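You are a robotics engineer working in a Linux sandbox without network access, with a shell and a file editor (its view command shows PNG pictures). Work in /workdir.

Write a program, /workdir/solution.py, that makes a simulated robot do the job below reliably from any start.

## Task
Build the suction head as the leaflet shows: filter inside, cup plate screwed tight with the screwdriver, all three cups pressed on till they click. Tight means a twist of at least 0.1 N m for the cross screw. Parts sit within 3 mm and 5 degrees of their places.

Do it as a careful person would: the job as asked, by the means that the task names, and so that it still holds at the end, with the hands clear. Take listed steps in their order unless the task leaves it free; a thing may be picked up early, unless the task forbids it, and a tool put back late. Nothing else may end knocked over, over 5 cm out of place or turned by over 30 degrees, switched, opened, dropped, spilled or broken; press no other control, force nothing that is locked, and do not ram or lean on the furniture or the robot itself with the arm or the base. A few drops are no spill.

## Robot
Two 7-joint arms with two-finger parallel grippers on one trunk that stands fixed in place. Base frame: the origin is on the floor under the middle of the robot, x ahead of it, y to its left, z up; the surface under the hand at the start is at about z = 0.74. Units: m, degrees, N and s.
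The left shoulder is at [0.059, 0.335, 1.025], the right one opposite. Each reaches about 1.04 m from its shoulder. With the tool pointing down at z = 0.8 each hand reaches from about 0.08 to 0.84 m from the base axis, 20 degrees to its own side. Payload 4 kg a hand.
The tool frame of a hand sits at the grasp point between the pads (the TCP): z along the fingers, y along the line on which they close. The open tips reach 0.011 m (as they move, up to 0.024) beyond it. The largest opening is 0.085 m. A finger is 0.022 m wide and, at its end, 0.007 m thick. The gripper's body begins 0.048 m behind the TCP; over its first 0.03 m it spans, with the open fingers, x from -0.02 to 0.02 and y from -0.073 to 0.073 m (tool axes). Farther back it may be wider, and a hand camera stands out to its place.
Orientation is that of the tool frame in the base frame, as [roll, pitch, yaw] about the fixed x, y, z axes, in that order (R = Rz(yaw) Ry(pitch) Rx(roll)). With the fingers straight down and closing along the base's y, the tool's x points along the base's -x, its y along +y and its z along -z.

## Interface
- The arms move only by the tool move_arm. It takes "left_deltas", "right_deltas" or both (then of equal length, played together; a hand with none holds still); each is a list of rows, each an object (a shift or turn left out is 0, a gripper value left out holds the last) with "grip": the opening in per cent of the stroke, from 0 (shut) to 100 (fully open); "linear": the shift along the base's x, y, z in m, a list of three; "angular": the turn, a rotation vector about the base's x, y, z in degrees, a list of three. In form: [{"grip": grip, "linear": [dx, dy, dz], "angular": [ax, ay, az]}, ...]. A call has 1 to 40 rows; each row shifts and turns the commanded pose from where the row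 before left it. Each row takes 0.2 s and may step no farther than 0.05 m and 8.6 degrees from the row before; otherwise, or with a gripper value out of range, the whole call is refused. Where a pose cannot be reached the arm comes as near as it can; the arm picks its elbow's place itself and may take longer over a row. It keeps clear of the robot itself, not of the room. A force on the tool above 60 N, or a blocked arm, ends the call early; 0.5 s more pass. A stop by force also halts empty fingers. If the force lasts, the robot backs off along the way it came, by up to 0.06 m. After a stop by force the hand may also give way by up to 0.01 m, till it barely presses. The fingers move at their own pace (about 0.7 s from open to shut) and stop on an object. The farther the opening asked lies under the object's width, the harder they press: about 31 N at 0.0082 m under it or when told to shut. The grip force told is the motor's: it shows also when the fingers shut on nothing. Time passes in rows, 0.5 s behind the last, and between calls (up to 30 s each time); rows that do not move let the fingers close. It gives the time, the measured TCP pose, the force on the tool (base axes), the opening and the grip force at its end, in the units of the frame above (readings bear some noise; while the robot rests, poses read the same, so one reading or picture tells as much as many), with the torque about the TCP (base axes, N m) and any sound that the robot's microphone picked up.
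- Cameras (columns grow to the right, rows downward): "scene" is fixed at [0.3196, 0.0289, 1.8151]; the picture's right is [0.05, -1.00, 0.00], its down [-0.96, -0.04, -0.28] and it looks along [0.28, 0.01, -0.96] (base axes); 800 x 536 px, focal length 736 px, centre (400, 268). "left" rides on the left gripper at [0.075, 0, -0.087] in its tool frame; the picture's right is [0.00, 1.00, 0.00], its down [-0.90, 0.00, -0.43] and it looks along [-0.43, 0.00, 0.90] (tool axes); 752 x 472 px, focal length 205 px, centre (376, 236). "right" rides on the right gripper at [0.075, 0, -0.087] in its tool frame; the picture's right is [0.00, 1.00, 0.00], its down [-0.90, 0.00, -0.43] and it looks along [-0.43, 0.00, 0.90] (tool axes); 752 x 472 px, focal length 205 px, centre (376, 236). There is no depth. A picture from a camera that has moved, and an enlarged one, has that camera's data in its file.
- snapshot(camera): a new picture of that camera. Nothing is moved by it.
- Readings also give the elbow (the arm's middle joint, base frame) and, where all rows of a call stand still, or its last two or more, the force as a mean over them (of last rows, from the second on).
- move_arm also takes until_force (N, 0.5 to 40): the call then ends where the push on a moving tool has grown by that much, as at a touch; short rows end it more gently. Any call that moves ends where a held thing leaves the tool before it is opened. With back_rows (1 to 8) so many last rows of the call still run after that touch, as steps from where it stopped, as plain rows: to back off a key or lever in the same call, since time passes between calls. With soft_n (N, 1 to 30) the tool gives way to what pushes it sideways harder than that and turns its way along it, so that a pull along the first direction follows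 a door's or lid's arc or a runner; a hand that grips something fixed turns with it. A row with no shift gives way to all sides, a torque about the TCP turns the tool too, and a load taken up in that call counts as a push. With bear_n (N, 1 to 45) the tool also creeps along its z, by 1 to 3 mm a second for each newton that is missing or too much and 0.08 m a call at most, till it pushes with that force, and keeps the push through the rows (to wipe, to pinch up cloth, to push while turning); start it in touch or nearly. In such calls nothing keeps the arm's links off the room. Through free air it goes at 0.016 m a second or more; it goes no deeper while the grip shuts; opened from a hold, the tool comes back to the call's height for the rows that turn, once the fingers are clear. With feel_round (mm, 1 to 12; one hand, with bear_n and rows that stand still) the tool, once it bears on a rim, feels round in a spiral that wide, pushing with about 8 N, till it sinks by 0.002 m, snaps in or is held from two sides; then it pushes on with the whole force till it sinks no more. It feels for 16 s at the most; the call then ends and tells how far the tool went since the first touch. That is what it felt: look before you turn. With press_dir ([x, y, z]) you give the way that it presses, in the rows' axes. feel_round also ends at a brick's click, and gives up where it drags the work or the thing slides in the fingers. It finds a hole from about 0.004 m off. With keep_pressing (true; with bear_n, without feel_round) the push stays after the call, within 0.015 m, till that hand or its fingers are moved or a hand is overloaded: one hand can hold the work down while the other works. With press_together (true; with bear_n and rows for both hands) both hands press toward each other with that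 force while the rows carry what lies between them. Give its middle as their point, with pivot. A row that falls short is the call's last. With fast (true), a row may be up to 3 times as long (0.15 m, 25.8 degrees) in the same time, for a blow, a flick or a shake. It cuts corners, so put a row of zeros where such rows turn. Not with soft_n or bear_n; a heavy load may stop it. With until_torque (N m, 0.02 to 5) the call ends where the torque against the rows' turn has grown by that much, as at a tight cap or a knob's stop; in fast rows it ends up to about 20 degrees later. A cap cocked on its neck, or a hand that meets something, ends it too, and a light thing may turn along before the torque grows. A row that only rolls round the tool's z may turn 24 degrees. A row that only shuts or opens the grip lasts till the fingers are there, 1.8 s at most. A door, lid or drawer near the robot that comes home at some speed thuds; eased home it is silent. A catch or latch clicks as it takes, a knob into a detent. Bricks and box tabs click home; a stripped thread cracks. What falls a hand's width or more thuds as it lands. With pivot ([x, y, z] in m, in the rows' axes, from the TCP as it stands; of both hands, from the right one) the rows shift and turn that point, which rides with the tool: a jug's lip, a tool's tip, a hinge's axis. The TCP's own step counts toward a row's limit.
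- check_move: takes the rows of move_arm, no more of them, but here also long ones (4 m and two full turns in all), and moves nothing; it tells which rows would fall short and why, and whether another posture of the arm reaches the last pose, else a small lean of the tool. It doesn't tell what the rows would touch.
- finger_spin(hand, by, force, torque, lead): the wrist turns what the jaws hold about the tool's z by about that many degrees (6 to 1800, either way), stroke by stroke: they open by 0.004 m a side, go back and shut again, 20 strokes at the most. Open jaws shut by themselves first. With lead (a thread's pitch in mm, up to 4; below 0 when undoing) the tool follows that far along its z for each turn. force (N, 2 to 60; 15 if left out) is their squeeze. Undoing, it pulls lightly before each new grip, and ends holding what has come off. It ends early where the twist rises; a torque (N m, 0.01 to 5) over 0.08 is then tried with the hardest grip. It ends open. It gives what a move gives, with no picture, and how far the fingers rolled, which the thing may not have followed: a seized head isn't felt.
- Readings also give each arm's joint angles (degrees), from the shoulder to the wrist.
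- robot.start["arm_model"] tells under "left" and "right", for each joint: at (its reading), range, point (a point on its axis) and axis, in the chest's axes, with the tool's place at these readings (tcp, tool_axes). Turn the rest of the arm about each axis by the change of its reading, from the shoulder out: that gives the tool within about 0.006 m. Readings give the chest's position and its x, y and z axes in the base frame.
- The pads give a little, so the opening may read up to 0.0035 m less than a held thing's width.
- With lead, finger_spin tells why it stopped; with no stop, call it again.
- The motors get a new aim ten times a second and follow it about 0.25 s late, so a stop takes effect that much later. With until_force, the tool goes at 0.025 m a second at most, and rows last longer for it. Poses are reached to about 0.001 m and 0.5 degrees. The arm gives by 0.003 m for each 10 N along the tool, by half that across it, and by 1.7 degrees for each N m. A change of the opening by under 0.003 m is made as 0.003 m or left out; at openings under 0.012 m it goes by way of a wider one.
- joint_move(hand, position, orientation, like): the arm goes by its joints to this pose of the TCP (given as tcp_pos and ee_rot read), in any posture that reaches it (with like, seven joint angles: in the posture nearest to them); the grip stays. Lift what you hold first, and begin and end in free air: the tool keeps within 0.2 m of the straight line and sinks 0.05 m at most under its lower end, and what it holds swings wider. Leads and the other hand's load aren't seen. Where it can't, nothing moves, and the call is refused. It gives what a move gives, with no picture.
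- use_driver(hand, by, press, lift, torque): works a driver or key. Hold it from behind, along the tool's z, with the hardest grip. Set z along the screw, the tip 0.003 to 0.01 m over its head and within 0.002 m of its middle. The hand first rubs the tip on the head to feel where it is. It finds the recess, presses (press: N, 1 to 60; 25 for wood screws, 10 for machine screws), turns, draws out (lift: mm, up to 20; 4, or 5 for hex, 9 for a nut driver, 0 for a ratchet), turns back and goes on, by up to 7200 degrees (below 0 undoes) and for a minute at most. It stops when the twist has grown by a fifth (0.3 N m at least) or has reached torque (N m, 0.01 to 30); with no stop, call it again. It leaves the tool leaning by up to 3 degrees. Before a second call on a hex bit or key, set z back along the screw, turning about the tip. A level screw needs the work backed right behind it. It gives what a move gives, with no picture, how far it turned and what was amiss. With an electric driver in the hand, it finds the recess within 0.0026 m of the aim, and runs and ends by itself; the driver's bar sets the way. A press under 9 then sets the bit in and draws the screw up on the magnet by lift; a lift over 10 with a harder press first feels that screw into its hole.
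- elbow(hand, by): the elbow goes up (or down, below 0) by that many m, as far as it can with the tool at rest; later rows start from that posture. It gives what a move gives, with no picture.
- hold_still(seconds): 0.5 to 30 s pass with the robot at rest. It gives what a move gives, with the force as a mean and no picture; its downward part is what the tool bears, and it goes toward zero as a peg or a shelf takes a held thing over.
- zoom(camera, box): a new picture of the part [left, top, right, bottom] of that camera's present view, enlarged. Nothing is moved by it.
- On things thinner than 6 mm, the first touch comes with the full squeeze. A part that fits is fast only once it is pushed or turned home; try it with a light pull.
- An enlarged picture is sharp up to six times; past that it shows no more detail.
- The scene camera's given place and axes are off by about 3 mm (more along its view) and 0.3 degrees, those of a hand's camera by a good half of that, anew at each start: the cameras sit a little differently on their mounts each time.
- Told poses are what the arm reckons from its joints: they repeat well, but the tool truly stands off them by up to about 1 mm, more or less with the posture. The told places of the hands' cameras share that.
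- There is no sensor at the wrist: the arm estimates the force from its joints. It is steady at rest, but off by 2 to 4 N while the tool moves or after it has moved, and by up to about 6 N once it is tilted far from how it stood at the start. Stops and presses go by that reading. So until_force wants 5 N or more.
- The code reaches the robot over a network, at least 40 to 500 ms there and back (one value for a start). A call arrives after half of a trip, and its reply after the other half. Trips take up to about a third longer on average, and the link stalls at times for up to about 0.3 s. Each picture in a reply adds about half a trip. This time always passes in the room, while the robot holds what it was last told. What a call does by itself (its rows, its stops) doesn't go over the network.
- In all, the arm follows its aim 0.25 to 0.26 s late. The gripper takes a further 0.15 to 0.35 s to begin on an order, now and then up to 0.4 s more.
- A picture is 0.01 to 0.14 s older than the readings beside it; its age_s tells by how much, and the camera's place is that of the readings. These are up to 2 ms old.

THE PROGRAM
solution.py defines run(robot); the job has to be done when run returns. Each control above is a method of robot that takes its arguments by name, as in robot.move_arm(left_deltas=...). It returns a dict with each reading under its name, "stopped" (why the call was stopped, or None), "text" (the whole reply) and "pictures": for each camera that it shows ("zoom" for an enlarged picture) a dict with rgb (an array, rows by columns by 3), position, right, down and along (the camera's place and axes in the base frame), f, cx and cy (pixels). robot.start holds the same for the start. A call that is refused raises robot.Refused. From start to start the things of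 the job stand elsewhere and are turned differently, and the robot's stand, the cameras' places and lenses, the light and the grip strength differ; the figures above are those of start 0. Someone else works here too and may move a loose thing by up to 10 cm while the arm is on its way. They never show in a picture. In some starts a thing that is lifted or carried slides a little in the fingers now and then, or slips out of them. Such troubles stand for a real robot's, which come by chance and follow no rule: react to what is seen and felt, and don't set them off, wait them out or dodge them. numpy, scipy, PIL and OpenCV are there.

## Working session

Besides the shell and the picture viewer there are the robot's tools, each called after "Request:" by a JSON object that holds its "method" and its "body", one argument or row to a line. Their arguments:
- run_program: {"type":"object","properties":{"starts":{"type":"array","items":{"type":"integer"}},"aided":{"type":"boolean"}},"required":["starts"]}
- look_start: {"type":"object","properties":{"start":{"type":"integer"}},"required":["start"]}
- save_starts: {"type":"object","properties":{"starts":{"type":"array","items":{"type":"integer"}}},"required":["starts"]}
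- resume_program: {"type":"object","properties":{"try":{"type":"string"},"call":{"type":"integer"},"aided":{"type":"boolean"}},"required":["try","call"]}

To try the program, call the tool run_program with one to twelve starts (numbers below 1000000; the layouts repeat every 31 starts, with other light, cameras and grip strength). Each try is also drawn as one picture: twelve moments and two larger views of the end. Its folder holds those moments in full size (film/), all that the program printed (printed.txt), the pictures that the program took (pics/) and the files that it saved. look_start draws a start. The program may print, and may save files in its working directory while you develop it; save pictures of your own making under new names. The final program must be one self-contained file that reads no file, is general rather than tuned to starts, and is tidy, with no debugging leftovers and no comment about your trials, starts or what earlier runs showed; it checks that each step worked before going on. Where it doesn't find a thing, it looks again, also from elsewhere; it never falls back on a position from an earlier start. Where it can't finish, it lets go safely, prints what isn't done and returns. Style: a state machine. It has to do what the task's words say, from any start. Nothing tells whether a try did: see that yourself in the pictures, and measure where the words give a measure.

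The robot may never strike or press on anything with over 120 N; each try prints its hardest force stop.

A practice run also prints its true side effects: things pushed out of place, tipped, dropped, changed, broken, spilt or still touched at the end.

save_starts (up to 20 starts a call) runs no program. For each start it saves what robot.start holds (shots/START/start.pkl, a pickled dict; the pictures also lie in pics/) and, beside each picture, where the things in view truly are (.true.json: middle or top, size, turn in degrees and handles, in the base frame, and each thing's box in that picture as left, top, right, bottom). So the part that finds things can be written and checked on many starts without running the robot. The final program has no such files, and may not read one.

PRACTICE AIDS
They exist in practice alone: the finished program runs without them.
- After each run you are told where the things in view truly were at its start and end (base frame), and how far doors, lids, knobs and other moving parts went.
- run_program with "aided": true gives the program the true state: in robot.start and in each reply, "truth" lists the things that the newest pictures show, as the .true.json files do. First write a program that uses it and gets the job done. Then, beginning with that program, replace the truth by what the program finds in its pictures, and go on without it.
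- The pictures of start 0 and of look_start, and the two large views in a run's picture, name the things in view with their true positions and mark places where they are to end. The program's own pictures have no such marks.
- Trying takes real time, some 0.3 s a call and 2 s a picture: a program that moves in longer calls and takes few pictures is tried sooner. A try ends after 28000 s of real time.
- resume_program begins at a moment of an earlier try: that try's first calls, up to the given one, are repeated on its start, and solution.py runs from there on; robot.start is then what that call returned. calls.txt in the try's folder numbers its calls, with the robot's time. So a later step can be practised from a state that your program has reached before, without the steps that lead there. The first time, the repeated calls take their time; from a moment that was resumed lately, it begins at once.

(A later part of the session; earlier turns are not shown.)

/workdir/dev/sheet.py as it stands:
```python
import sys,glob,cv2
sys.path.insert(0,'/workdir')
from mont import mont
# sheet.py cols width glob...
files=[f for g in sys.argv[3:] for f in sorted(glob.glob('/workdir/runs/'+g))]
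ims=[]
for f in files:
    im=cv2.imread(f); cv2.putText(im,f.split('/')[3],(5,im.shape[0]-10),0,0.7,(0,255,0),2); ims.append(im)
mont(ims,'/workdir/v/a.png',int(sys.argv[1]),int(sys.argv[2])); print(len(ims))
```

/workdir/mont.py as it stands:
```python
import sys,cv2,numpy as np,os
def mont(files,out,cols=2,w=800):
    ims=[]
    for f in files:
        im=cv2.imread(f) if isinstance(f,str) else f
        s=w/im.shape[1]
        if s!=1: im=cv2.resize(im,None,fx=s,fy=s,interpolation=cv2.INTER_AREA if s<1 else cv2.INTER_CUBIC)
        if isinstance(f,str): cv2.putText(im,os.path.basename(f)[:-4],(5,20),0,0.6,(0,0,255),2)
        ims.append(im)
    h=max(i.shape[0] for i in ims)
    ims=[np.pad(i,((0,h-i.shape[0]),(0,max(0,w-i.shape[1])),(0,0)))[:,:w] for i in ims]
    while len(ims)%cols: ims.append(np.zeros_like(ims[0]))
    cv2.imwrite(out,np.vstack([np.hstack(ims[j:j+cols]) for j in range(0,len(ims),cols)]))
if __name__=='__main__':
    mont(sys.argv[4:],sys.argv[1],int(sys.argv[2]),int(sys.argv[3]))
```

View /workdir/start0/pics/000_scene.png

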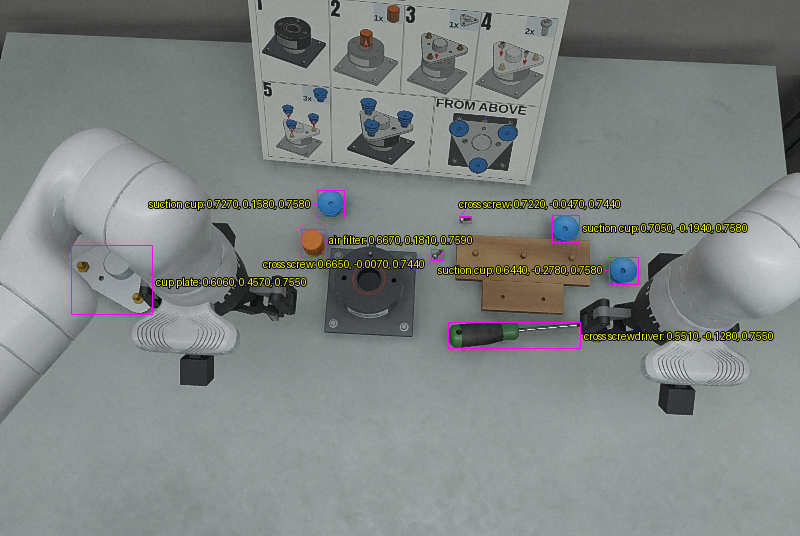

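```bash
cd /workdir; cut -c1-190 runs/029_start6/log.txt | sed -n 1,150p
```

```text
[14 18s] calibrated left [-1.3585  0.4424 -0.1032] [-41.2, 21.1, -30.6, 125.7, 17.7, 37.1, 148.2]
[26 38s] calibrated right [-0.338  -1.6214 -0.5858] [-41.5, 21.3, -31.1, 125.6, 18.2, 37.4, 147.4]
[30 43s]   fit in find_fixtures q0.65 moved [-0.5  1.2  0. ] [0. 0. 0.] to [0.5985 0.1447 0.815 ]
[34 52s]   fit in find_fixtures q0.66 moved [ 1.8 -5.2  0. ] [0. 0. 0.] to [0.6003 0.1396 0.815 ]
[38 61s]   fit in find_fixtures q0.70 moved [ 1.5 -4.9  0. ] [ 0.   0.  -0.4] to [0.6    0.1398 0.815 ]
[38 61s] housing [0.6002 0.1397 0.815 ] -0.1644869935925778 [ 0.0016 -0.0051  0.    ]
[38 61s] STATE insert_filter
[41 69s]   fit in confirm q0.19 moved [-2.   2.1  0. ] [0. 0. 0.] to [0.5982 0.1418 0.791 ]
[43 69s]   see(scene) cup q0.73 at [0.6525 0.2489 0.758 ] tilt 0 | off [ 0.5 -1.1  0. ] tilt 0 yaw -58.0
[44 69s]   see(scene) cup q0.72 at [0.5945 0.0127 0.758 ] tilt 0 | off [ 0.5 -0.3  0. ] tilt 0 yaw 21.0
[45 69s]   see(scene) cup q0.69 at [ 0.6361 -0.2452  0.758 ] tilt 0 | off [ 0.1  0.8 -0. ] tilt 0 yaw 116.0
[46 69s]   see(scene) filter q0.69 at [0.5848 0.2678 0.759 ] tilt 0 | off [ 0.8 -1.2  0. ] tilt 0 yaw 113.0
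[47 69s]   see(scene) plate q0.73 at [0.5774 0.4351 0.755 ] tilt 0 yaw -150.1 | off [ 1.4 -1.9  0. ] tilt 0 yaw -150.0
[48 69s]   see(scene) screwdriver q0.48 at [ 0.4867 -0.0603  0.7548] tilt 87
[58 69s]   see(scene) screw q0.48 at [ 0.7304 -0.0741  0.7443] tilt 78 | off [ 0.4 -2.1  0.3] tilt 78 yaw -46.0
[59 69s]   see(scene) screw q0.42 at [0.7555 0.0472 0.7443] tilt 78 | off [ 0.5 -6.8  0.3] tilt 78 yaw 133.0
[64 93s]   see(hand) filter q0.76 at [0.5845 0.2693 0.759 ] tilt 0 | off [0.5 0.3 0. ] tilt 0 yaw 113.0
[64 93s]  grasp filter left [0.5845 0.2693 0.7899] yaw 75 lean 0@-180 open 0.048 cost -3.0
[77 116s]   closed 0.0315 off [-0.1  0.4  0.2] q [0.3, 46.5, -10.1, 87.8, 9.8, 46.6, 90.8]
[82 124s]   load filter q0.74 at [0.6009 0.1407 0.8536] tilt 0 | off [ 0.9  0.7 -1.4] tilt 0 yaw 113.0 moved [-1.3 -0.6  1.2] [-0.1 -0.1  1.3] open 0.0315
[82 124s]   fit in bring q0.83 moved [0.6 0.4 0. ] [0. 0. 0.] to [0.6008 0.1401 0.791 ]
[82 124s]  set_in [0.6001 0.1397 0.8424] yaw 76 lean 0@90 q [13.6, 44.0, -10.7, 71.9, 7.9, 64.8, 80.2]
[88 135s]    poke True [ 0.1  0.3 20.6] [0.7, -0.9, -0.1]
[96 151s]    poke False [-0.5  1.2 -1. ] [1.0, -0.8, 4.6]
[99 156s] STATE insert_filter
[102 161s]   fit in confirm q0.71 moved [-0.4  0.3  0. ] [0. 0. 0.] to [0.5998 0.14   0.791 ]
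[102 161s] STATE clear_round_housing
[103 161s] STATE seat_plate
[110 173s]   see(hand) plate q0.13 at [0.5979 0.4365 0.755 ] tilt 0 yaw -159.6 | off [ 80.9 -55.5   0. ] tilt 0 yaw -152.0
[110 173s] !! seat_plate: the plate is not where it was
[111 176s] STATE seat_plate
[116 180s]   see(scene) plate q0.76 at [0.5182 0.4898 0.755 ] tilt 0 yaw -152.3 | off [ 1.2 -2.2  0. ] tilt 0 yaw -152.0
[120 189s]   see(hand) plate q0.81 at [0.5178 0.4915 0.755 ] tilt 0 yaw -152.2 | off [ 0.8 -0.5  0. ] tilt 0 yaw -152.0
[120 189s]  grasp plate left [0.5246 0.4787 0.7737] yaw 90 lean 0@-180 open 0.058 cost -2.4
[130 208s]   closed 0.042 off [0.1 0.  0.3] q [-17.6, 43.8, 0.5, 97.4, -0.5, 38.9, 107.9]
[135 217s]   load plate q0.76 at [0.586  0.1392 0.8657] tilt 0 yaw -90.7 | off [1.  0.2 0.7] tilt 0 yaw -91.0 moved [ 0.1 -0.1 -0.6] [-0.1 -0.3  0.2] open 0.042
[135 217s]  set_in [0.5999 0.1397 0.8483] yaw 153 lean 0@152 q [27.9, 43.7, 16.7, 73.0, -13.0, 64.8, 17.8]
[141 230s]    poke True [0.3 0.2 0.5] [-0.2, -0.4, -1.2]
[144 235s] STATE seat_plate
[147 240s]   fit in confirm q0.66 moved [ 0.4 -0.3  0. ] [0. 0. 0.] to [0.6006 0.1393 0.815 ]
[147 240s] STATE stand_screw
[148 240s]   fit in confirm q0.14 moved [-0.4  2.1  0. ] [0. 0. 0.] to [0.5999 0.1768 0.815 ]
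[148 240s]   fit in confirm q0.32 moved [-4.3  6.8  0. ] [0. 0. 0.] to [0.5957 0.1115 0.815 ]
[154 252s]   see(hand) screw q0.58 at [ 0.7297 -0.0721  0.7443] tilt 78 | off [-0.3 -0.1  0.3] tilt 78 yaw -46.0
[154 252s]  grasp screw left [ 0.7135 -0.0741  0.7655] yaw 7 lean 30@-173 open 0.018 cost 5.1
[169 280s]   closed 0.0104 off [-0.5  0.1  1.5] q [35.5, 66.9, -12.1, 54.0, 46.5, 46.7, 106.1]
[174 292s]   load screw q0.57 at [0.6006 0.1737 0.8432] tilt 1 | off [0.6 0.7 1.2] tilt 1 yaw 106.0 moved [ 1.3 -0.6  0.3] [-0.  -0.2  1.8] open 0.0104
[174 292s]   fit in bring q0.62 moved [0.6 1.1 0. ] [0. 0. 0.] to [0.6009 0.1758 0.817 ]
[174 292s]  set_in [0.5915 0.1909 0.8457] yaw 121 lean 48@120 q [-43.0, 56.5, -56.6, 110.2, -2.3, 10.4, 73.7]
[180 304s]    poke True [-0.1 -0.3  1.8] [-1.0, -2.1, 0.9]
[183 309s] STATE stand_screw
[186 314s]   fit in confirm q0.26 moved [-3.9  5.   0. ] [0. 0. 0.] to [0.5964 0.1797 0.815 ]
[186 314s]   fit in confirm q0.32 moved [-4.2  6.7  0. ] [0. 0. 0.] to [0.5959 0.1114 0.815 ]
[197 314s]   see(scene) screw q0.36 at [0.4369 0.3121 0.7443] tilt 78 | off [-163.1  137.1  -79.7] tilt 0 yaw 86.0
[198 314s]   see(scene) screw q0.36 at [0.3698 0.2733 0.7443] tilt 78 | off [-230.2   98.3  -79.7] tilt 0 yaw 86.0
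[199 314s]   see(scene) screw q0.34 at [0.4069 0.2869 0.7443] tilt 78 | off [-193.1  111.9  -79.7] tilt 0 yaw 86.0
[200 314s]   see(scene) screw q0.29 at [0.2749 0.2883 0.7443] tilt 78 | off [-325.1  113.3  -79.7] tilt 0 yaw 86.0
[201 314s]   see(scene) screw q0.31 at [0.2843 0.2734 0.7443] tilt 78 | off [-315.7   98.4  -79.7] tilt 0 yaw 86.0
[202 314s]   see(scene) screw q0.23 at [0.2679 0.1884 0.7443] tilt 78 | off [-332.1   13.4  -79.7] tilt 0 yaw 86.0
[206 333s]   see(hand) screw q0.68 at [0.4592 0.3097 0.7443] tilt 78 | off [-140.8  134.7  -79.7] tilt 0 yaw 86.0
[210 339s]   see(hand) screw q0.70 at [0.4781 0.3188 0.7443] tilt 78 | off [-121.9  143.8  -79.7] tilt 0 yaw 86.0
[214 349s]   see(hand) screw q0.53 at [0.4492 0.3065 0.7443] tilt 78 | off [-150.8  131.5  -79.7] tilt 0 yaw 86.0
[219 365s]  grasp screw right [0.4329 0.3081 0.7655] yaw -6 lean 30@174 open 0.018 cost 10.2
[236 395s]   closed 0.0181 off [-0.2 -0.1  2.6] q [64.2, 73.7, -24.9, 40.7, 57.5, 70.5, 82.0]
[236 395s] !! stand_screw: the fingers did not close on the screw
[237 397s] STATE stand_screw
[240 403s]   fit in confirm q0.26 moved [-3.9  5.1  0. ] [0. 0. 0.] to [0.5964 0.1797 0.815 ]
[240 403s]   fit in confirm q0.32 moved [-4.2  6.7  0. ] [0. 0. 0.] to [0.5958 0.1113 0.815 ]
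[251 403s]   see(scene) screw q0.44 at [0.2599 0.0685 0.7443] tilt 78 | off [-340.1 -106.5  -79.7] tilt 0 yaw 86.0
[255 419s]   see(hand) screw q0.72 at [0.2594 0.0999 0.7443] tilt 78 | off [-340.6  -75.1  -79.7] tilt 0 yaw 86.0
[261 432s]   see(hand) screw q0.66 at [0.2516 0.068  0.7443] tilt 78 | off [-348.4 -107.   -79.7] tilt 0 yaw 86.0
[265 438s]   see(hand) screw q0.05 at [0.2528 0.0619 0.7443] tilt 78 | off [-347.2 -113.1  -79.7] tilt 0 yaw 86.0
[265 438s] !! stand_screw: the screw is not where it was
[266 441s] STATE stand_screw
[269 446s]   fit in confirm q0.26 moved [-3.9  5.   0. ] [0. 0. 0.] to [0.5964 0.1797 0.815 ]
[269 446s]   fit in confirm q0.32 moved [-4.2  6.7  0. ] [0. 0. 0.] to [0.5959 0.1114 0.815 ]
[280 446s]   see(scene) screw q0.48 at [0.2669 0.0644 0.7443] tilt 78 | off [-333.1 -110.6  -79.7] tilt 0 yaw 86.0
[284 462s]   see(hand) screw q0.05 at [0.2706 0.0663 0.7443] tilt 78 | off [-329.4 -108.7  -79.7] tilt 0 yaw 86.0
[284 462s] !! stand_screw: the screw is not where it was
[285 465s] STATE stand_screw
[288 470s]   fit in confirm q0.26 moved [-3.9  5.   0. ] [0. 0. 0.] to [0.5964 0.1797 0.815 ]
[288 470s]   fit in confirm q0.32 moved [-4.2  6.7  0. ] [0. 0. 0.] to [0.5959 0.1114 0.815 ]
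[299 470s]   see(scene) screw q0.45 at [0.2943 0.0518 0.7443] tilt 78 | off [-305.7 -123.2  -79.7] tilt 0 yaw 86.0
[303 486s]   see(hand) screw q0.62 at [0.2903 0.0819 0.7443] tilt 78 | off [-309.7  -93.1  -79.7] tilt 0 yaw 86.0
[307 491s]   see(hand) screw q0.04 at [0.3071 0.0709 0.7443] tilt 78 | off [-292.9 -104.1  -79.7] tilt 0 yaw 86.0
[307 491s] !! stand_screw: the screw is not where it was
[308 495s] STATE stand_screw
[311 499s]   fit in confirm q0.26 moved [-3.8  5.1  0. ] [0. 0. 0.] to [0.5964 0.1798 0.815 ]
[311 499s]   fit in confirm q0.15 moved [-0.5  3.7  0. ] [0. 0. 0.] to [0.5996 0.1084 0.815 ]
[322 499s]   see(scene) screw q0.46 at [0.289  0.0492 0.7443] tilt 78 | off [-311.  -125.8  -79.7] tilt 0 yaw 86.0
[326 515s]   see(hand) screw q0.05 at [0.2934 0.0574 0.7443] tilt 78 | off [-306.6 -117.6  -79.7] tilt 0 yaw 86.0
[326 515s] !! stand_screw: the screw is not where it was
[327 518s] STATE stand_screw
[330 523s]   fit in confirm q0.26 moved [-3.9  5.1  0. ] [0. 0. 0.] to [0.5964 0.1797 0.815 ]
[330 523s]   fit in confirm q0.32 moved [-4.2  6.7  0. ] [0. 0. 0.] to [0.5958 0.1114 0.815 ]
[341 523s]   see(scene) screw q0.46 at [0.3049 0.0491 0.7443] tilt 78 | off [-295.1 -125.9  -79.7] tilt 0 yaw 86.0
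[345 539s]   see(hand) screw q0.49 at [0.2737 0.0527 0.7443] tilt 78 | off [-326.3 -122.3  -79.7] tilt 0 yaw 86.0
[349 548s]   see(hand) screw q0.07 at [0.2586 0.0487 0.7443] tilt 78 | off [-341.4 -126.3  -79.7] tilt 0 yaw 86.0
[349 548s] !! stand_screw: the screw is not where it was
[350 551s] STATE stand_screw
[353 557s]   fit in confirm q0.26 moved [-3.9  5.   0. ] [0. 0. 0.] to [0.5964 0.1797 0.815 ]
[353 557s]   fit in confirm q0.32 moved [-4.2  6.7  0. ] [0. 0. 0.] to [0.5959 0.1113 0.815 ]
[364 557s]   see(scene) screw q0.44 at [0.2972 0.0394 0.7443] tilt 78 | off [-302.8 -135.6  -79.7] tilt 0 yaw 86.0
[368 573s]   see(hand) screw q0.04 at [0.298  0.0414 0.7443] tilt 78 | off [-302.  -133.6  -79.7] tilt 0 yaw 86.0
[368 573s] !! stand_screw: the screw is not where it was
[369 576s] STATE stand_screw
[372 581s]   fit in confirm q0.26 moved [-3.9  5.   0. ] [0. 0. 0.] to [0.5964 0.1797 0.815 ]
[372 581s]   fit in confirm q0.32 moved [-4.2  6.6  0. ] [0. 0. 0.] to [0.5958 0.1113 0.815 ]
[383 581s]   see(scene) screw q0.44 at [0.3124 0.0436 0.7443] tilt 78 | off [-287.6 -131.4  -79.7] tilt 0 yaw 86.0
[387 596s]   see(hand) screw q0.04 at [0.3183 0.044  0.7443] tilt 78 | off [-281.7 -131.   -79.7] tilt 0 yaw 86.0
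[387 596s] !! stand_screw: the screw is not where it was
[388 599s] STATE stand_screw
[391 604s]   fit in confirm q0.26 moved [-3.9  5.   0. ] [0. 0. 0.] to [0.5964 0.1797 0.815 ]
[391 604s]   fit in confirm q0.32 moved [-4.2  6.7  0. ] [0. 0. 0.] to [0.5958 0.1113 0.815 ]
[402 604s]   see(scene) screw q0.46 at [0.3083 0.0485 0.7443] tilt 78 | off [-291.7 -126.5  -79.7] tilt 0 yaw 86.0
[403 604s]   see(scene) screw q0.31 at [ 0.2623 -0.0572  0.7443] tilt 78 | off [-337.7 -232.2  -79.7] tilt 0 yaw 86.0
[404 604s]   see(scene) screw q0.32 at [0.2888 0.2877 0.7443] tilt 78 | off [-311.2  112.7  -79.7] tilt 0 yaw 86.0
[405 604s]   see(scene) screw q0.32 at [0.3319 0.2539 0.7443] tilt 78 | off [-268.1   78.9  -79.7] tilt 0 yaw 86.0
[406 604s]   see(scene) screw q0.39 at [0.4347 0.4119 0.7443] tilt 78 | off [-165.3  236.9  -79.7] tilt 0 yaw 86.0
[407 604s]   see(scene) screw q0.36 at [0.3846 0.2896 0.7443] tilt 78 | off [-215.4  114.6  -79.7] tilt 0 yaw 86.0
[408 604s]   see(scene) screw q0.28 at [0.3423 0.132  0.7443] tilt 78 | off [-257.7  -43.   -79.7] tilt 0 yaw 86.0
[409 604s]   see(scene) screw q0.33 at [0.4119 0.4319 0.7443] tilt 78 | off [-188.1  256.9  -79.7] tilt 0 yaw 86.0
[413 625s]   see(hand) screw q0.29 at [0.4091 0.4189 0.7443] tilt 78 | off [-190.9  243.9  -79.7] tilt 0 yaw 86.0
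[413 625s] !! stand_screw: the screw is not where it was
[414 628s] STATE stand_screw
[417 632s]   fit in confirm q0.26 moved [-3.9  5.   0. ] [0. 0. 0.] to [0.5964 0.1797 0.815 ]
[417 632s]   fit in confirm q0.32 moved [-4.2  6.7  0. ] [0. 0. 0.] to [0.5958 0.1113 0.815 ]
[428 632s]   see(scene) screw q0.44 at [0.3043 0.0418 0.7443] tilt 78 | off [-295.7 -133.2  -79.7] tilt 0 yaw 86.0
[429 632s]   see(scene) screw q0.31 at [ 0.2561 -0.0637  0.7443] tilt 78 | off [-343.9 -238.7  -79.7] tilt 0 yaw 86.0
[430 632s]   see(scene) screw q0.32 at [0.2835 0.2848 0.7443] tilt 78 | off [-316.5  109.8  -79.7] tilt 0 yaw 86.0
[431 632s]   see(scene) screw q0.25 at [0.293  0.2764 0.7443] tilt 78 | off [-307.   101.4  -79.7] tilt 0 yaw 86.0
[432 632s]   see(scene) screw q0.35 at [0.3761 0.2814 0.7443] tilt 78 | off [-223.9  106.4  -79.7] tilt 0 yaw 86.0
[433 632s]   see(scene) screw q0.31 at [0.3221 0.2517 0.7443] tilt 78 | off [-277.9   76.7  -79.7] tilt 0 yaw 86.0
[434 632s]   see(scene) screw q0.35 at [0.4344 0.3984 0.7443] tilt 78 | off [-165.6  223.4  -79.7] tilt 0 yaw 86.0
[438 656s]   see(hand) screw q0.05 at [0.4428 0.3993 0.7443] tilt 78 | off [-157.2  224.3  -79.7] tilt 0 yaw 86.0
[438 656s] !! stand_screw: the screw is not where it was
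[439 660s] STATE stand_screw
[442 667s]   fit in confirm q0.26 moved [-3.9  5.   0. ] [0. 0. 0.] to [0.5964 0.1797 0.815 ]
[442 667s]   fit in confirm q0.32 moved [-4.2  6.7  0. ] [0. 0. 0.] to [0.5959 0.1113 0.815 ]
[453 667s]   see(scene) screw q0.43 at [0.3097 0.0364 0.7443] tilt 78 | off [-290.3 -138.6  -79.7] tilt 0 yaw 86.0
[454 667s]   see(scene) screw q0.32 at [ 0.2619 -0.0699  0.7443] tilt 78 | off [-338.1 -244.9  -79.7] tilt 0 yaw 86.0
[455 667s]   see(scene) screw q0.34 at [0.2879 0.2807 0.7443] tilt 78 | off [-312.1  105.7  -79.7] tilt 0 yaw 86.0
[456 667s]   see(scene) screw q0.40 at [0.4433 0.3992 0.7443] tilt 78 | off [-156.7  224.2  -79.7] tilt 0 yaw 86.0
[457 667s]   see(scene) screw q0.33 at [0.3329 0.2464 0.7443] tilt 78 | off [-267.1   71.4  -79.7] tilt 0 yaw 86.0
[458 667s]   see(scene) screw q0.36 at [0.3848 0.2826 0.7443] tilt 78 | off [-215.2  107.6  -79.7] tilt 0 yaw 86.0
[459 667s]   see(scene) screw q0.26 at [0.398  0.4406 0.7443] tilt 78 | off [-202.   265.6  -79.7] tilt 0 yaw 86.0
[460 667s]   see(scene) screw q0.31 at [0.3436 0.1231 0.7443] tilt 78 | off [-256.4  -51.9  -79.7] tilt 0 yaw 86.0
[464 693s]   see(hand) screw q0.06 at [0.3903 0.2818 0.7443] tilt 78 | off [-209.7  106.8  -79.7] tilt 0 yaw 86.0
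[464 693s] !! stand_screw: the screw is not where it was
[465 696s] STATE stand_screw
```

```bash
cd /workdir; ls runs/029_start6/dbg/*.jpg | sed -n 18,50p | xargs -n1 basename | tr '\n' ' '; d=runs/029_start6/dbg; python3 dev/sheet.py 4 470 "$d/02[3-9]*.jpg" "$d/03[0-6]*.jpg"
```

```text
018_scene_plate.jpg 019_hand_plate.jpg 020_load_plate.jpg 021_confirm.jpg 022_confirm.jpg 023_confirm.jpg 024_hand_screw.jpg 025_load_screw.jpg 026_bring.jpg 027_confirm.jpg 028_confirm.jpg 029_scene_screw.jpg 030_scene_screw.jpg 031_scene_screw.jpg 032_scene_screw.jpg 033_scene_screw.jpg 034_scene_screw.jpg 035_hand_screw.jpg 036_hand_screw.jpg 037_hand_screw.jpg 038_confirm.jpg 039_confirm.jpg 040_scene_screw.jpg 041_hand_screw.jpg 042_hand_screw.jpg 043_hand_screw.jpg 044_confirm.jpg 045_confirm.jpg 046_scene_screw.jpg 047_hand_screw.jpg 048_confirm.jpg 049_confirm.jpg 050_scene_screw.jpg Traceback (most recent call last):
  File "/workdir/dev/sheet.py", line 9, in <module>
    mont(ims,'/workdir/v/a.png',int(sys.argv[1]),int(sys.argv[2])); print(len(ims))
    ~~~~^^^^^^^^^^^^^^^^^^^^^^^^^^^^^^^^^^^^^^^^^^^^^^^^^^^^^^^^^^
  File "/workdir/mont.py", line 10, in mont
    h=max(i.shape[0] for i in ims)
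ValueError: max() iterable argument is empty
```

View /workdir/v/a.png

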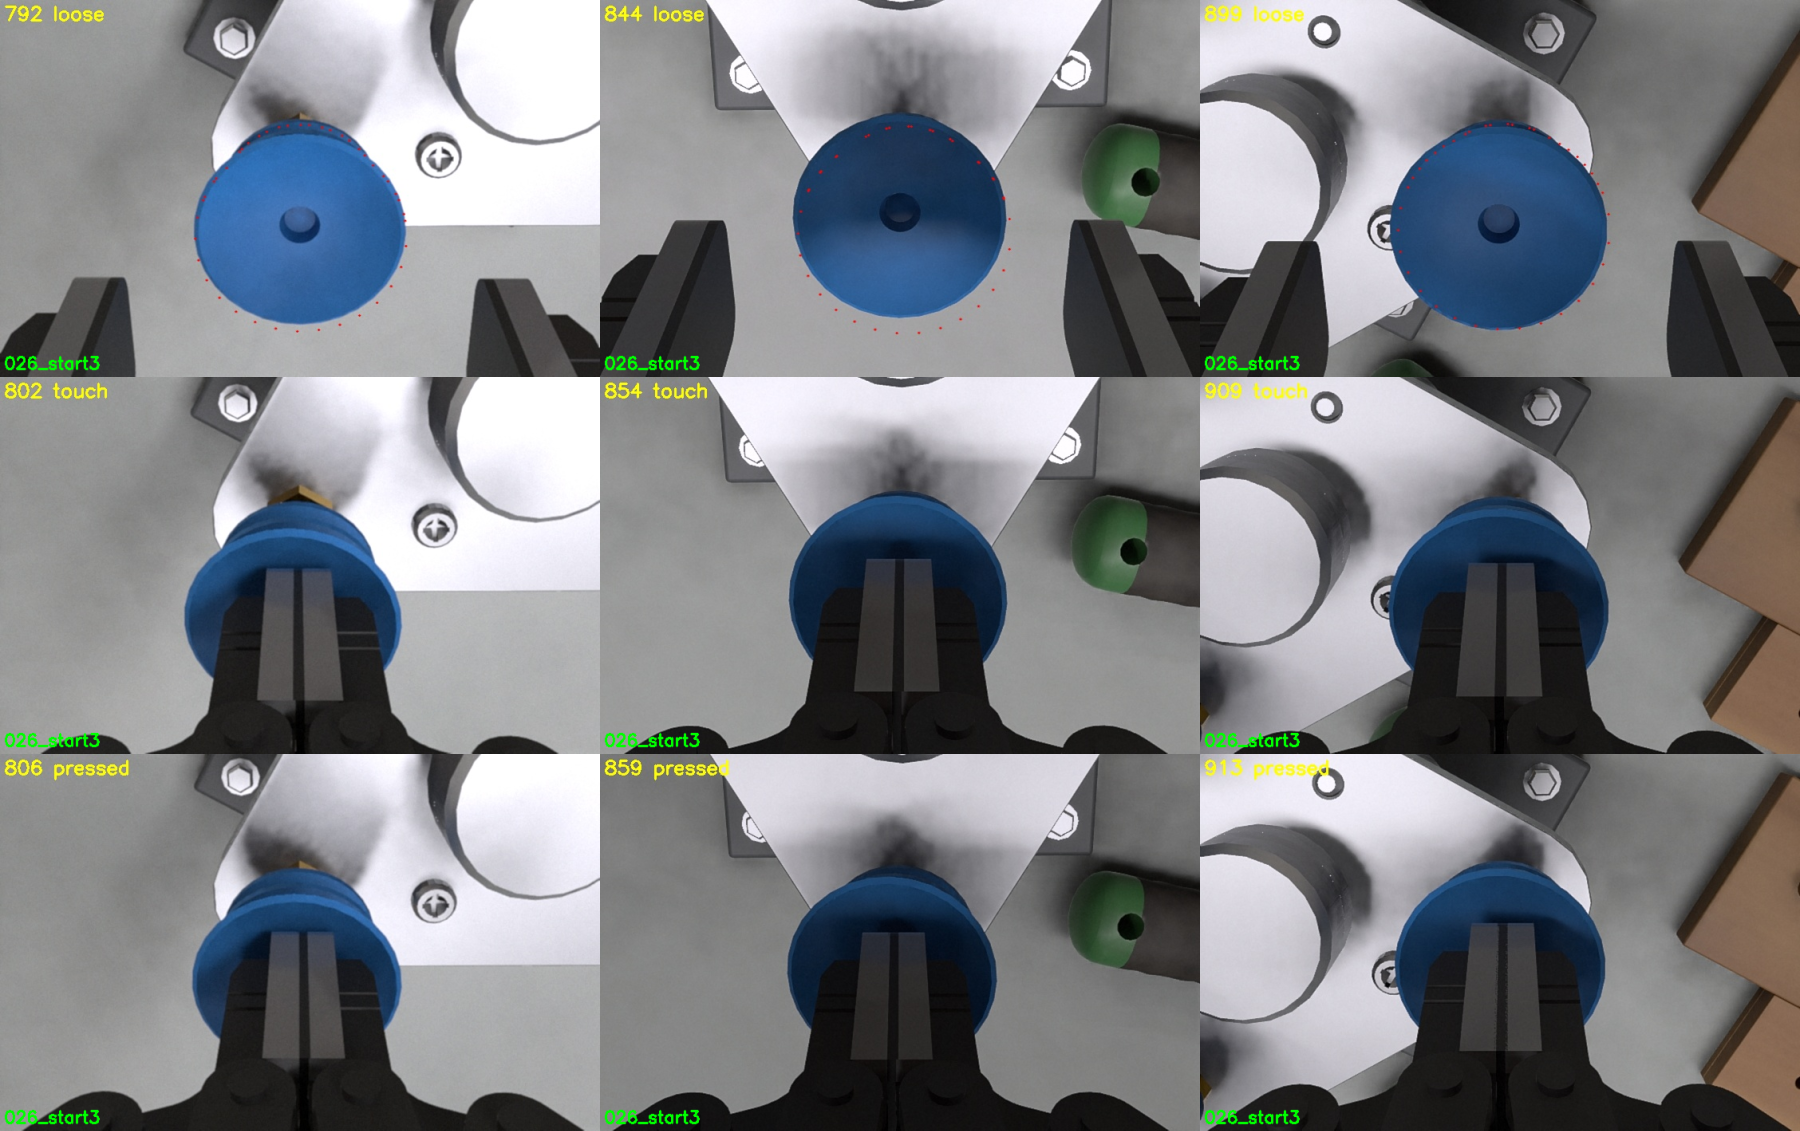

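```bash
cd /workdir; cat dev/sheet.py; d=029_start6/dbg; python3 dev/sheet.py 4 470 "$d/02[3-9]*.jpg" "$d/03[0-7]*.jpg" "$d/04[0-3]*.jpg"
```

```text
import sys,glob,cv2
sys.path.insert(0,'/workdir')
from mont import mont
# sheet.py cols width glob...
files=[f for g in sys.argv[3:] for f in sorted(glob.glob('/workdir/runs/'+g))]
ims=[]
for f in files:
    im=cv2.imread(f); cv2.putText(im,f.split('/')[3],(5,im.shape[0]-10),0,0.7,(0,255,0),2); ims.append(im)
mont(ims,'/workdir/v/a.png',int(sys.argv[1]),int(sys.argv[2])); print(len(ims))
19
```

View /workdir/v/a.png

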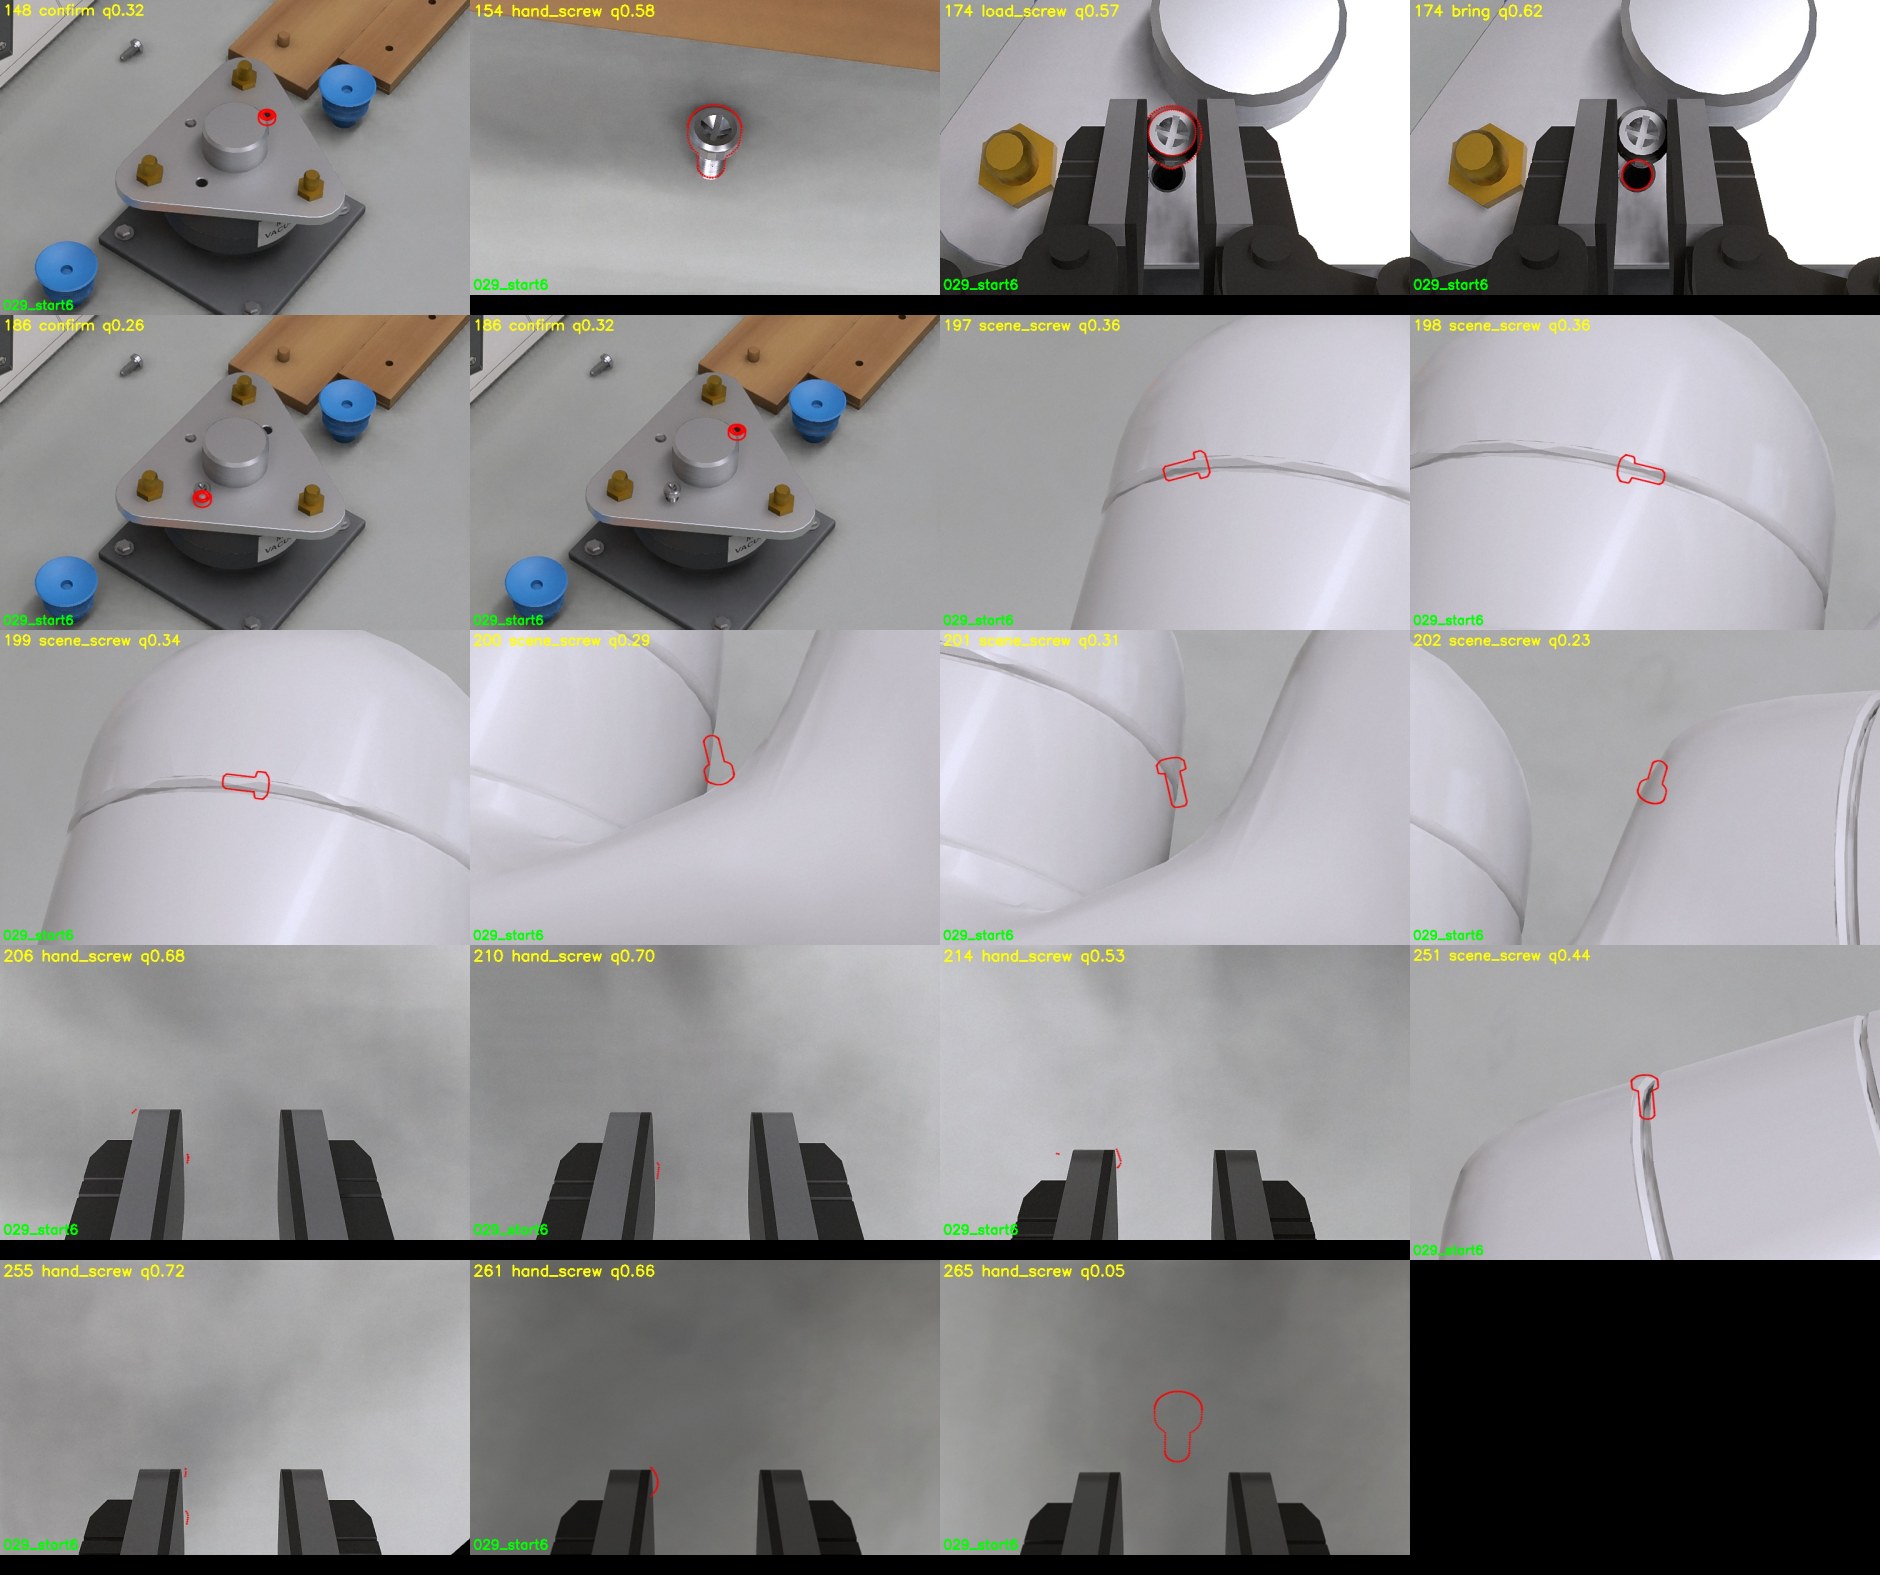

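```bash
cd /workdir; cut -c1-200 runs/029_start1/log.txt | awk -F'[][ ]' '{n=$2+0} (n>=215 && n<=440) || (n>=800 && n<=947)' | grep -v "see(scene) cup\|STATE" | head -110
```

```text
[224 322s]   closed 0.0103 off [-0.9  0.2  1. ] q [39.7, 43.2, 18.7, 105.3, -16.7, 44.3, 19.3]
[229 332s]   load screw q0.66 at [0.6486 0.1745 0.8416] tilt 1 | off [-0.4  1.5 -0.4] tilt 1 yaw 73.0 moved [0.7 0.2 0.2] [-0.  -0.5 -0.7] open 0.0103
[229 332s]   fit in bring q0.61 moved [0.1 1.6 0. ] [0. 0. 0.] to [0.6503 0.1764 0.817 ]
[229 332s]  set_in [0.6505 0.1944 0.8451] yaw 89 lean 69@90 q [-22.2, 67.6, -16.8, 67.9, -51.5, 76.2, 130.5]
[235 340s]    poke False [ 0.   0.3 -2.4] [-3.2, -2.2, -4.9]
[241 349s]   fit in confirm q0.46 moved [0.8 0.2 0. ] [0. 0. 0.] to [0.651 0.175 0.815]
[241 349s]   fit in confirm q0.42 moved [-2.8 -0.3  0. ] [0. 0. 0.] to [0.6472 0.1045 0.815 ]
[247 358s]   see(hand) screw q0.65 at [ 0.9083 -0.0927  0.7443] tilt 78 | off [-2.7 -0.7  0.3] tilt 78 yaw 107.0
[247 358s]  grasp screw right [ 0.9077 -0.0925  0.7628] yaw 158 lean 50@158 open 0.018 cost 5.6
[262 381s]   closed 0.0106 off [-0.  -0.3  1.9] q [37.4, 85.0, 46.7, 31.5, -3.5, 39.1, -63.5]
[269 399s]  put down [0.3989 0.1594 0.814 ] yaw 150 lean 50@150
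[282 406s]   see(scene) screw q0.47 at [0.4038 0.1606 0.7443] tilt 78 | off [1.8 0.6 0.3] tilt 78 yaw 97.0
[283 406s]    check_move: right hand would fall short: row 15, 16, 17, 18, 19, 20, 21 (row 15: joint 1 at its end (1 is at the shoulder); short by 0.009 m and 1.0 degrees; another postur
[284 406s]    check_move: right hand would fall short: row 15, 16, 17, 18, 19, 20, 21 (row 15: joint 1 at its end (1 is at the shoulder); short by 0.009 m and 1.0 degrees; another postur
[285 406s]    check_move: right hand would fall short: row 15, 16, 17, 18, 19, 20, 21 (row 15: joint 1 at its end (1 is at the shoulder); short by 0.006 m and 1.0 degrees; another postur
[286 406s]    check_move: right hand would fall short: row 15, 16, 17, 18, 19, 20, 21, 23 (row 15: joint 1 at its end (1 is at the shoulder); short by 0.005 m and 1.0 degrees; another po
[287 406s]    check_move: right hand would fall short: row 15, 16, 17, 18, 19, 20, 21, 24 (row 15: joint 1 at its end (1 is at the shoulder); short by 0.003 m and 0.0 degrees; another po
[288 406s]    check_move: right hand would fall short: row 15, 16, 17, 18, 19, 20, 22, 23 (row 15: joint 1 at its end (1 is at the shoulder); short by 0.029 m and 5.0 degrees; another po
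[292 417s]   see(hand) screw q0.47 at [0.4003 0.1596 0.7443] tilt 78 | off [-1.7 -0.4  0.3] tilt 78 yaw 97.0
[292 417s]  grasp screw right [0.4123 0.1524 0.765 ] yaw 149 lean 0@-180 open 0.018 cost 4.9
[307 439s]   closed 0.0103 off [ 0.3 -0.6 -0.1] q [79.9, 67.0, 59.3, 72.7, -56.8, 70.8, -50.5]
[312 451s]   load screw q0.29 at [0.6492 0.1056 0.8416] tilt 7 | off [-0.8 -1.4 -2.4] tilt 1 yaw -121.0 moved [-0.7 -1.2 -0.1] [-0.1  3.8 -5.9] open 0.0103
[312 451s] !! stand_screw: the screw sits askew in the fingers
[319 467s]  put down [0.4145 0.1662 0.8146] yaw -156 lean 3@32
[322 472s]   fit in confirm q0.46 moved [0.8 0.2 0. ] [0. 0. 0.] to [0.651 0.175 0.815]
[322 472s]   fit in confirm q0.42 moved [-2.8 -0.4  0. ] [0. 0. 0.] to [0.6472 0.1044 0.815 ]
[333 472s]   see(scene) screw q0.48 at [0.402  0.1622 0.7443] tilt 78 | off [1.  1.2 0.3] tilt 78 yaw 152.0
[337 481s]   see(hand) screw q0.45 at [0.3999 0.1594 0.7443] tilt 78 | off [-1.1 -1.6  0.3] tilt 78 yaw 152.0
[337 481s]  grasp screw right [0.4126 0.1651 0.765 ] yaw -156 lean 0@-180 open 0.018 cost 1.9
[352 503s]   closed 0.0103 off [0.2 0.  0. ] q [78.9, 66.4, 56.2, 70.3, -54.3, 69.6, 1.2]
[357 513s]   load screw q0.27 at [0.649  0.1062 0.841 ] tilt 5 | off [-1.  -0.8 -3. ] tilt 0 yaw -120.0 moved [-0.8 -1.1 -0. ] [ 0.2  3.2 -4. ] open 0.0103
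[357 513s] !! stand_screw: the screw sits askew in the fingers
[364 530s]  put down [0.4145 0.1669 0.8145] yaw -154 lean 3@29
[367 534s]   fit in confirm q0.46 moved [0.8 0.2 0. ] [0. 0. 0.] to [0.651 0.175 0.815]
[367 534s]   fit in confirm q0.42 moved [-2.8 -0.4  0. ] [0. 0. 0.] to [0.6472 0.1044 0.815 ]
[378 534s]   see(scene) screw q0.48 at [0.4034 0.1634 0.7443] tilt 78 | off [1.4 1.4 0.3] tilt 78 yaw 153.0
[382 544s]   see(hand) screw q0.43 at [0.4003 0.1605 0.7443] tilt 78 | off [-1.7 -1.5  0.3] tilt 78 yaw 153.0
[382 544s]  grasp screw right [0.4128 0.1666 0.765 ] yaw -154 lean 0@-180 open 0.018 cost 4.9
[392 560s]   closed 0.0103 off [ 0.2 -0.  -0.2] q [70.8, 60.4, 35.4, 69.0, -35.2, 61.3, -6.6]
[397 570s]   load screw q0.47 at [0.6497 0.1042 0.8425] tilt 2 | off [-0.3 -0.8 -1.5] tilt 1 yaw -120.0 moved [ 0.6 -0.4 -0.1] [0.5 0.  1.4] open 0.0103
[397 570s]   fit in bring q0.65 moved [-0.5 -2.8  0. ] [0. 0. 0.] to [0.6494 0.102  0.817 ]
[397 570s]  set_in [0.645  0.0854 0.8434] yaw -104 lean 78@-106 q [-19.7, 91.1, -70.5, 87.5, -49.0, 9.9, 141.1]
[400 575s]    poke True [ 0.2  1.7 -3.8] [-3.8, 5.3, -3.3]
[406 584s]   fit in confirm q0.46 moved [0.8 0.2 0. ] [0. 0. 0.] to [0.651 0.175 0.815]
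[406 584s]   fit in confirm q0.47 moved [0.3 0.2 0. ] [0. 0. 0.] to [0.6502 0.105  0.815 ]
[412 591s]   see(hand) screwdriver q0.63 at [ 0.482  -0.0163  0.7548] tilt 87 | off [-1.  -1.3 -0.2] tilt 0 yaw -84.0
[412 591s]  grasp screwdriver right [ 0.4836 -0.0322  0.7708] yaw -84 lean 0@-180 open 0.022 cost -2.2
[425 610s]   closed 0.0061 off [0.1 0.3 0.3] q [21.5, 49.5, -22.9, 90.3, 24.6, 45.3, 41.2]
[433 623s]   fit in hand_over q0.49 moved [-1.8  3.2 -3.1] [-0.1 -0.5  0.5] to [0.4177 0.0217 0.8792]
[807 1505s]   closed 0.0255 off [-0.3 -0.5  1.3] q [22.2, 42.0, -34.7, 113.7, 39.6, 36.4, 7.0]
[812 1512s]   load cup q0.67 at [0.6787 0.0893 0.8778] tilt 2 | off [-0.3  0.3  0.8] tilt 1 yaw 160.0 moved [0.9 0.3 0.5] [-0.5 -1.7  0.2] open 0.0255
[812 1512s]   fit in bring q0.64 moved [0.1 0.6 0. ] [0. 0. 0.] to [0.679  0.0901 0.828 ]
[812 1512s]  set_in [0.6793 0.0911 0.8677] yaw 90 lean 2@100 q [10.6, 61.5, -38.3, 39.7, 33.1, 86.0, 56.3]
[818 1522s]    poke True [-0.2 -0.1  7.2] [0.5, -2.1, 0.0]
[823 1528s]     ['heard: snap']
[824 1530s]    press 2 4.0 [-0.3, -2.6, 0.7] [0.679  0.0895 0.828 ]
[830 1536s]   fit in straighten q0.71 moved [ 0.1 -0.1  0.8] [-0.2  0.  -0. ] to [0.6791 0.0899 0.8288]
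[833 1540s]   fit in confirm q0.80 moved [ 0.3 -0.3  0. ] [0. 0. 0.] to [0.6796 0.1896 0.828 ]
[833 1540s]   fit in confirm q0.80 moved [0.1 0.5 0. ] [0. 0. 0.] to [0.679 0.09  0.828]
[839 1549s]   see(hand) cup q0.68 at [0.7705 0.0474 0.758 ] tilt 0 | off [-0.5  0.4  0. ] tilt 0 yaw -75.0
[839 1549s]  grasp cup left [0.7693 0.0481 0.779 ] yaw 150 lean 10@150 open 0.055 cost 0.4
[853 1570s]   closed 0.0551 off [ 0.2 -1.  -0.4] q [16.5, 74.7, -22.7, 27.7, 21.8, 69.6, 2.7]
[853 1570s] !! press_cup: the fingers did not close on the cup
[857 1577s]   fit in confirm q0.80 moved [ 0.3 -0.3  0. ] [0. 0. 0.] to [0.6796 0.1896 0.828 ]
[857 1577s]   fit in confirm q0.80 moved [0.1 0.5 0. ] [0. 0. 0.] to [0.679 0.09  0.828]
[863 1585s]   see(hand) cup q0.66 at [0.7538 0.1304 0.758 ] tilt 0 | off [-0.2  0.4  0. ] tilt 0 yaw -69.0
[863 1585s]  grasp cup left [0.7525 0.1301 0.779 ] yaw -165 lean 10@-165 open 0.055 cost 1.7
[869 1595s]   closed 0.0551 off [ 0.7 -0.1 10.8] q [18.2, 65.3, 0.3, 44.3, 5.2, 62.6, -35.2]
[869 1595s] !! press_cup: the fingers met something on their way to the cup
[873 1602s]   fit in confirm q0.80 moved [ 0.3 -0.3  0. ] [0. 0. 0.] to [0.6796 0.1896 0.828 ]
[873 1602s]   fit in confirm q0.79 moved [0.7 0.9 0. ] [0. 0. 0.] to [0.6797 0.0904 0.828 ]
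[879 1610s]   see(hand) cup q0.64 at [0.754  0.1304 0.758 ] tilt 0 | off [0.  0.4 0. ] tilt 0 yaw -69.0
[879 1610s]  grasp cup left [0.7526 0.13   0.779 ] yaw -165 lean 10@-165 open 0.055 cost 4.7
[892 1630s]   closed 0.0262 off [3.1 2.2 6.4] q [19.3, 65.2, 4.0, 45.6, 1.9, 60.6, -34.0]
[894 1633s] !! press_cup: the left hand was stopped: it fell short
[902 1654s]  put down [0.3381 0.0387 0.8353] yaw 15 lean 10@10
[905 1657s]   fit in confirm q0.80 moved [ 0.3 -0.3  0. ] [0. 0. 0.] to [0.6796 0.1896 0.828 ]
[905 1657s]   fit in confirm q0.80 moved [-0.3  0.4  0. ] [0. 0. 0.] to [0.6786 0.0898 0.828 ]
[912 1665s]   see(hand) cup q0.71 at [0.3386 0.0397 0.758 ] tilt 0 | off [ 0.6 -0.3  0. ] tilt 0 yaw 112.0
[912 1665s]  grasp cup left [0.3386 0.0397 0.7791] yaw 60 lean 0@-180 open 0.055 cost -1.4
[922 1682s]   closed 0.0262 off [ 0.1 -0.5  1.3] q [26.9, 40.2, -27.9, 113.5, 32.8, 34.5, 43.0]
[927 1689s]   load cup q0.69 at [0.5912 0.1401 0.878 ] tilt 1 | off [0.2 0.1 0. ] tilt 0 yaw 112.0 moved [ 0.2  0.2 -0.1] [ 0.  -1.1  0.5] open 0.0395
[927 1689s]   fit in bring q0.57 moved [0.5 0.6 0. ] [0. 0. 0.] to [0.5926 0.1406 0.828 ]
[927 1689s]  set_in [0.5928 0.1407 0.867 ] yaw 60 lean 1@72 q [2.2, 46.0, -34.5, 72.9, 26.1, 68.4, 82.2]
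[933 1698s]    poke True [-0.2 -0.1  6.1] [2.3, -1.9, -0.2]
[937 1702s]     ['heard: snap']
[938 1704s]    press 3 3.9 [1.3, -2.0, -0.1] [0.5924 0.1406 0.8279]
[944 1711s]   fit in straighten q0.78 moved [-0.  -0.2  0.4] [ 0.6 -0.4  0. ] to [0.5925 0.1404 0.8284]
[947 1714s]   fit in confirm q0.80 moved [ 0.3 -0.3  0. ] [0. 0. 0.] to [0.6796 0.1896 0.828 ]
[947 1714s]   fit in confirm q0.80 moved [-0.2  0.3  0. ] [0. 0. 0.] to [0.6787 0.0898 0.828 ]
[947 1714s]   fit in confirm q0.82 moved [0.5 0.2 0. ] [0. 0. 0.] to [0.5926 0.1402 0.828 ]
[947 1714s] !! The suction head is built.
[947 1714s] cpu 51
```

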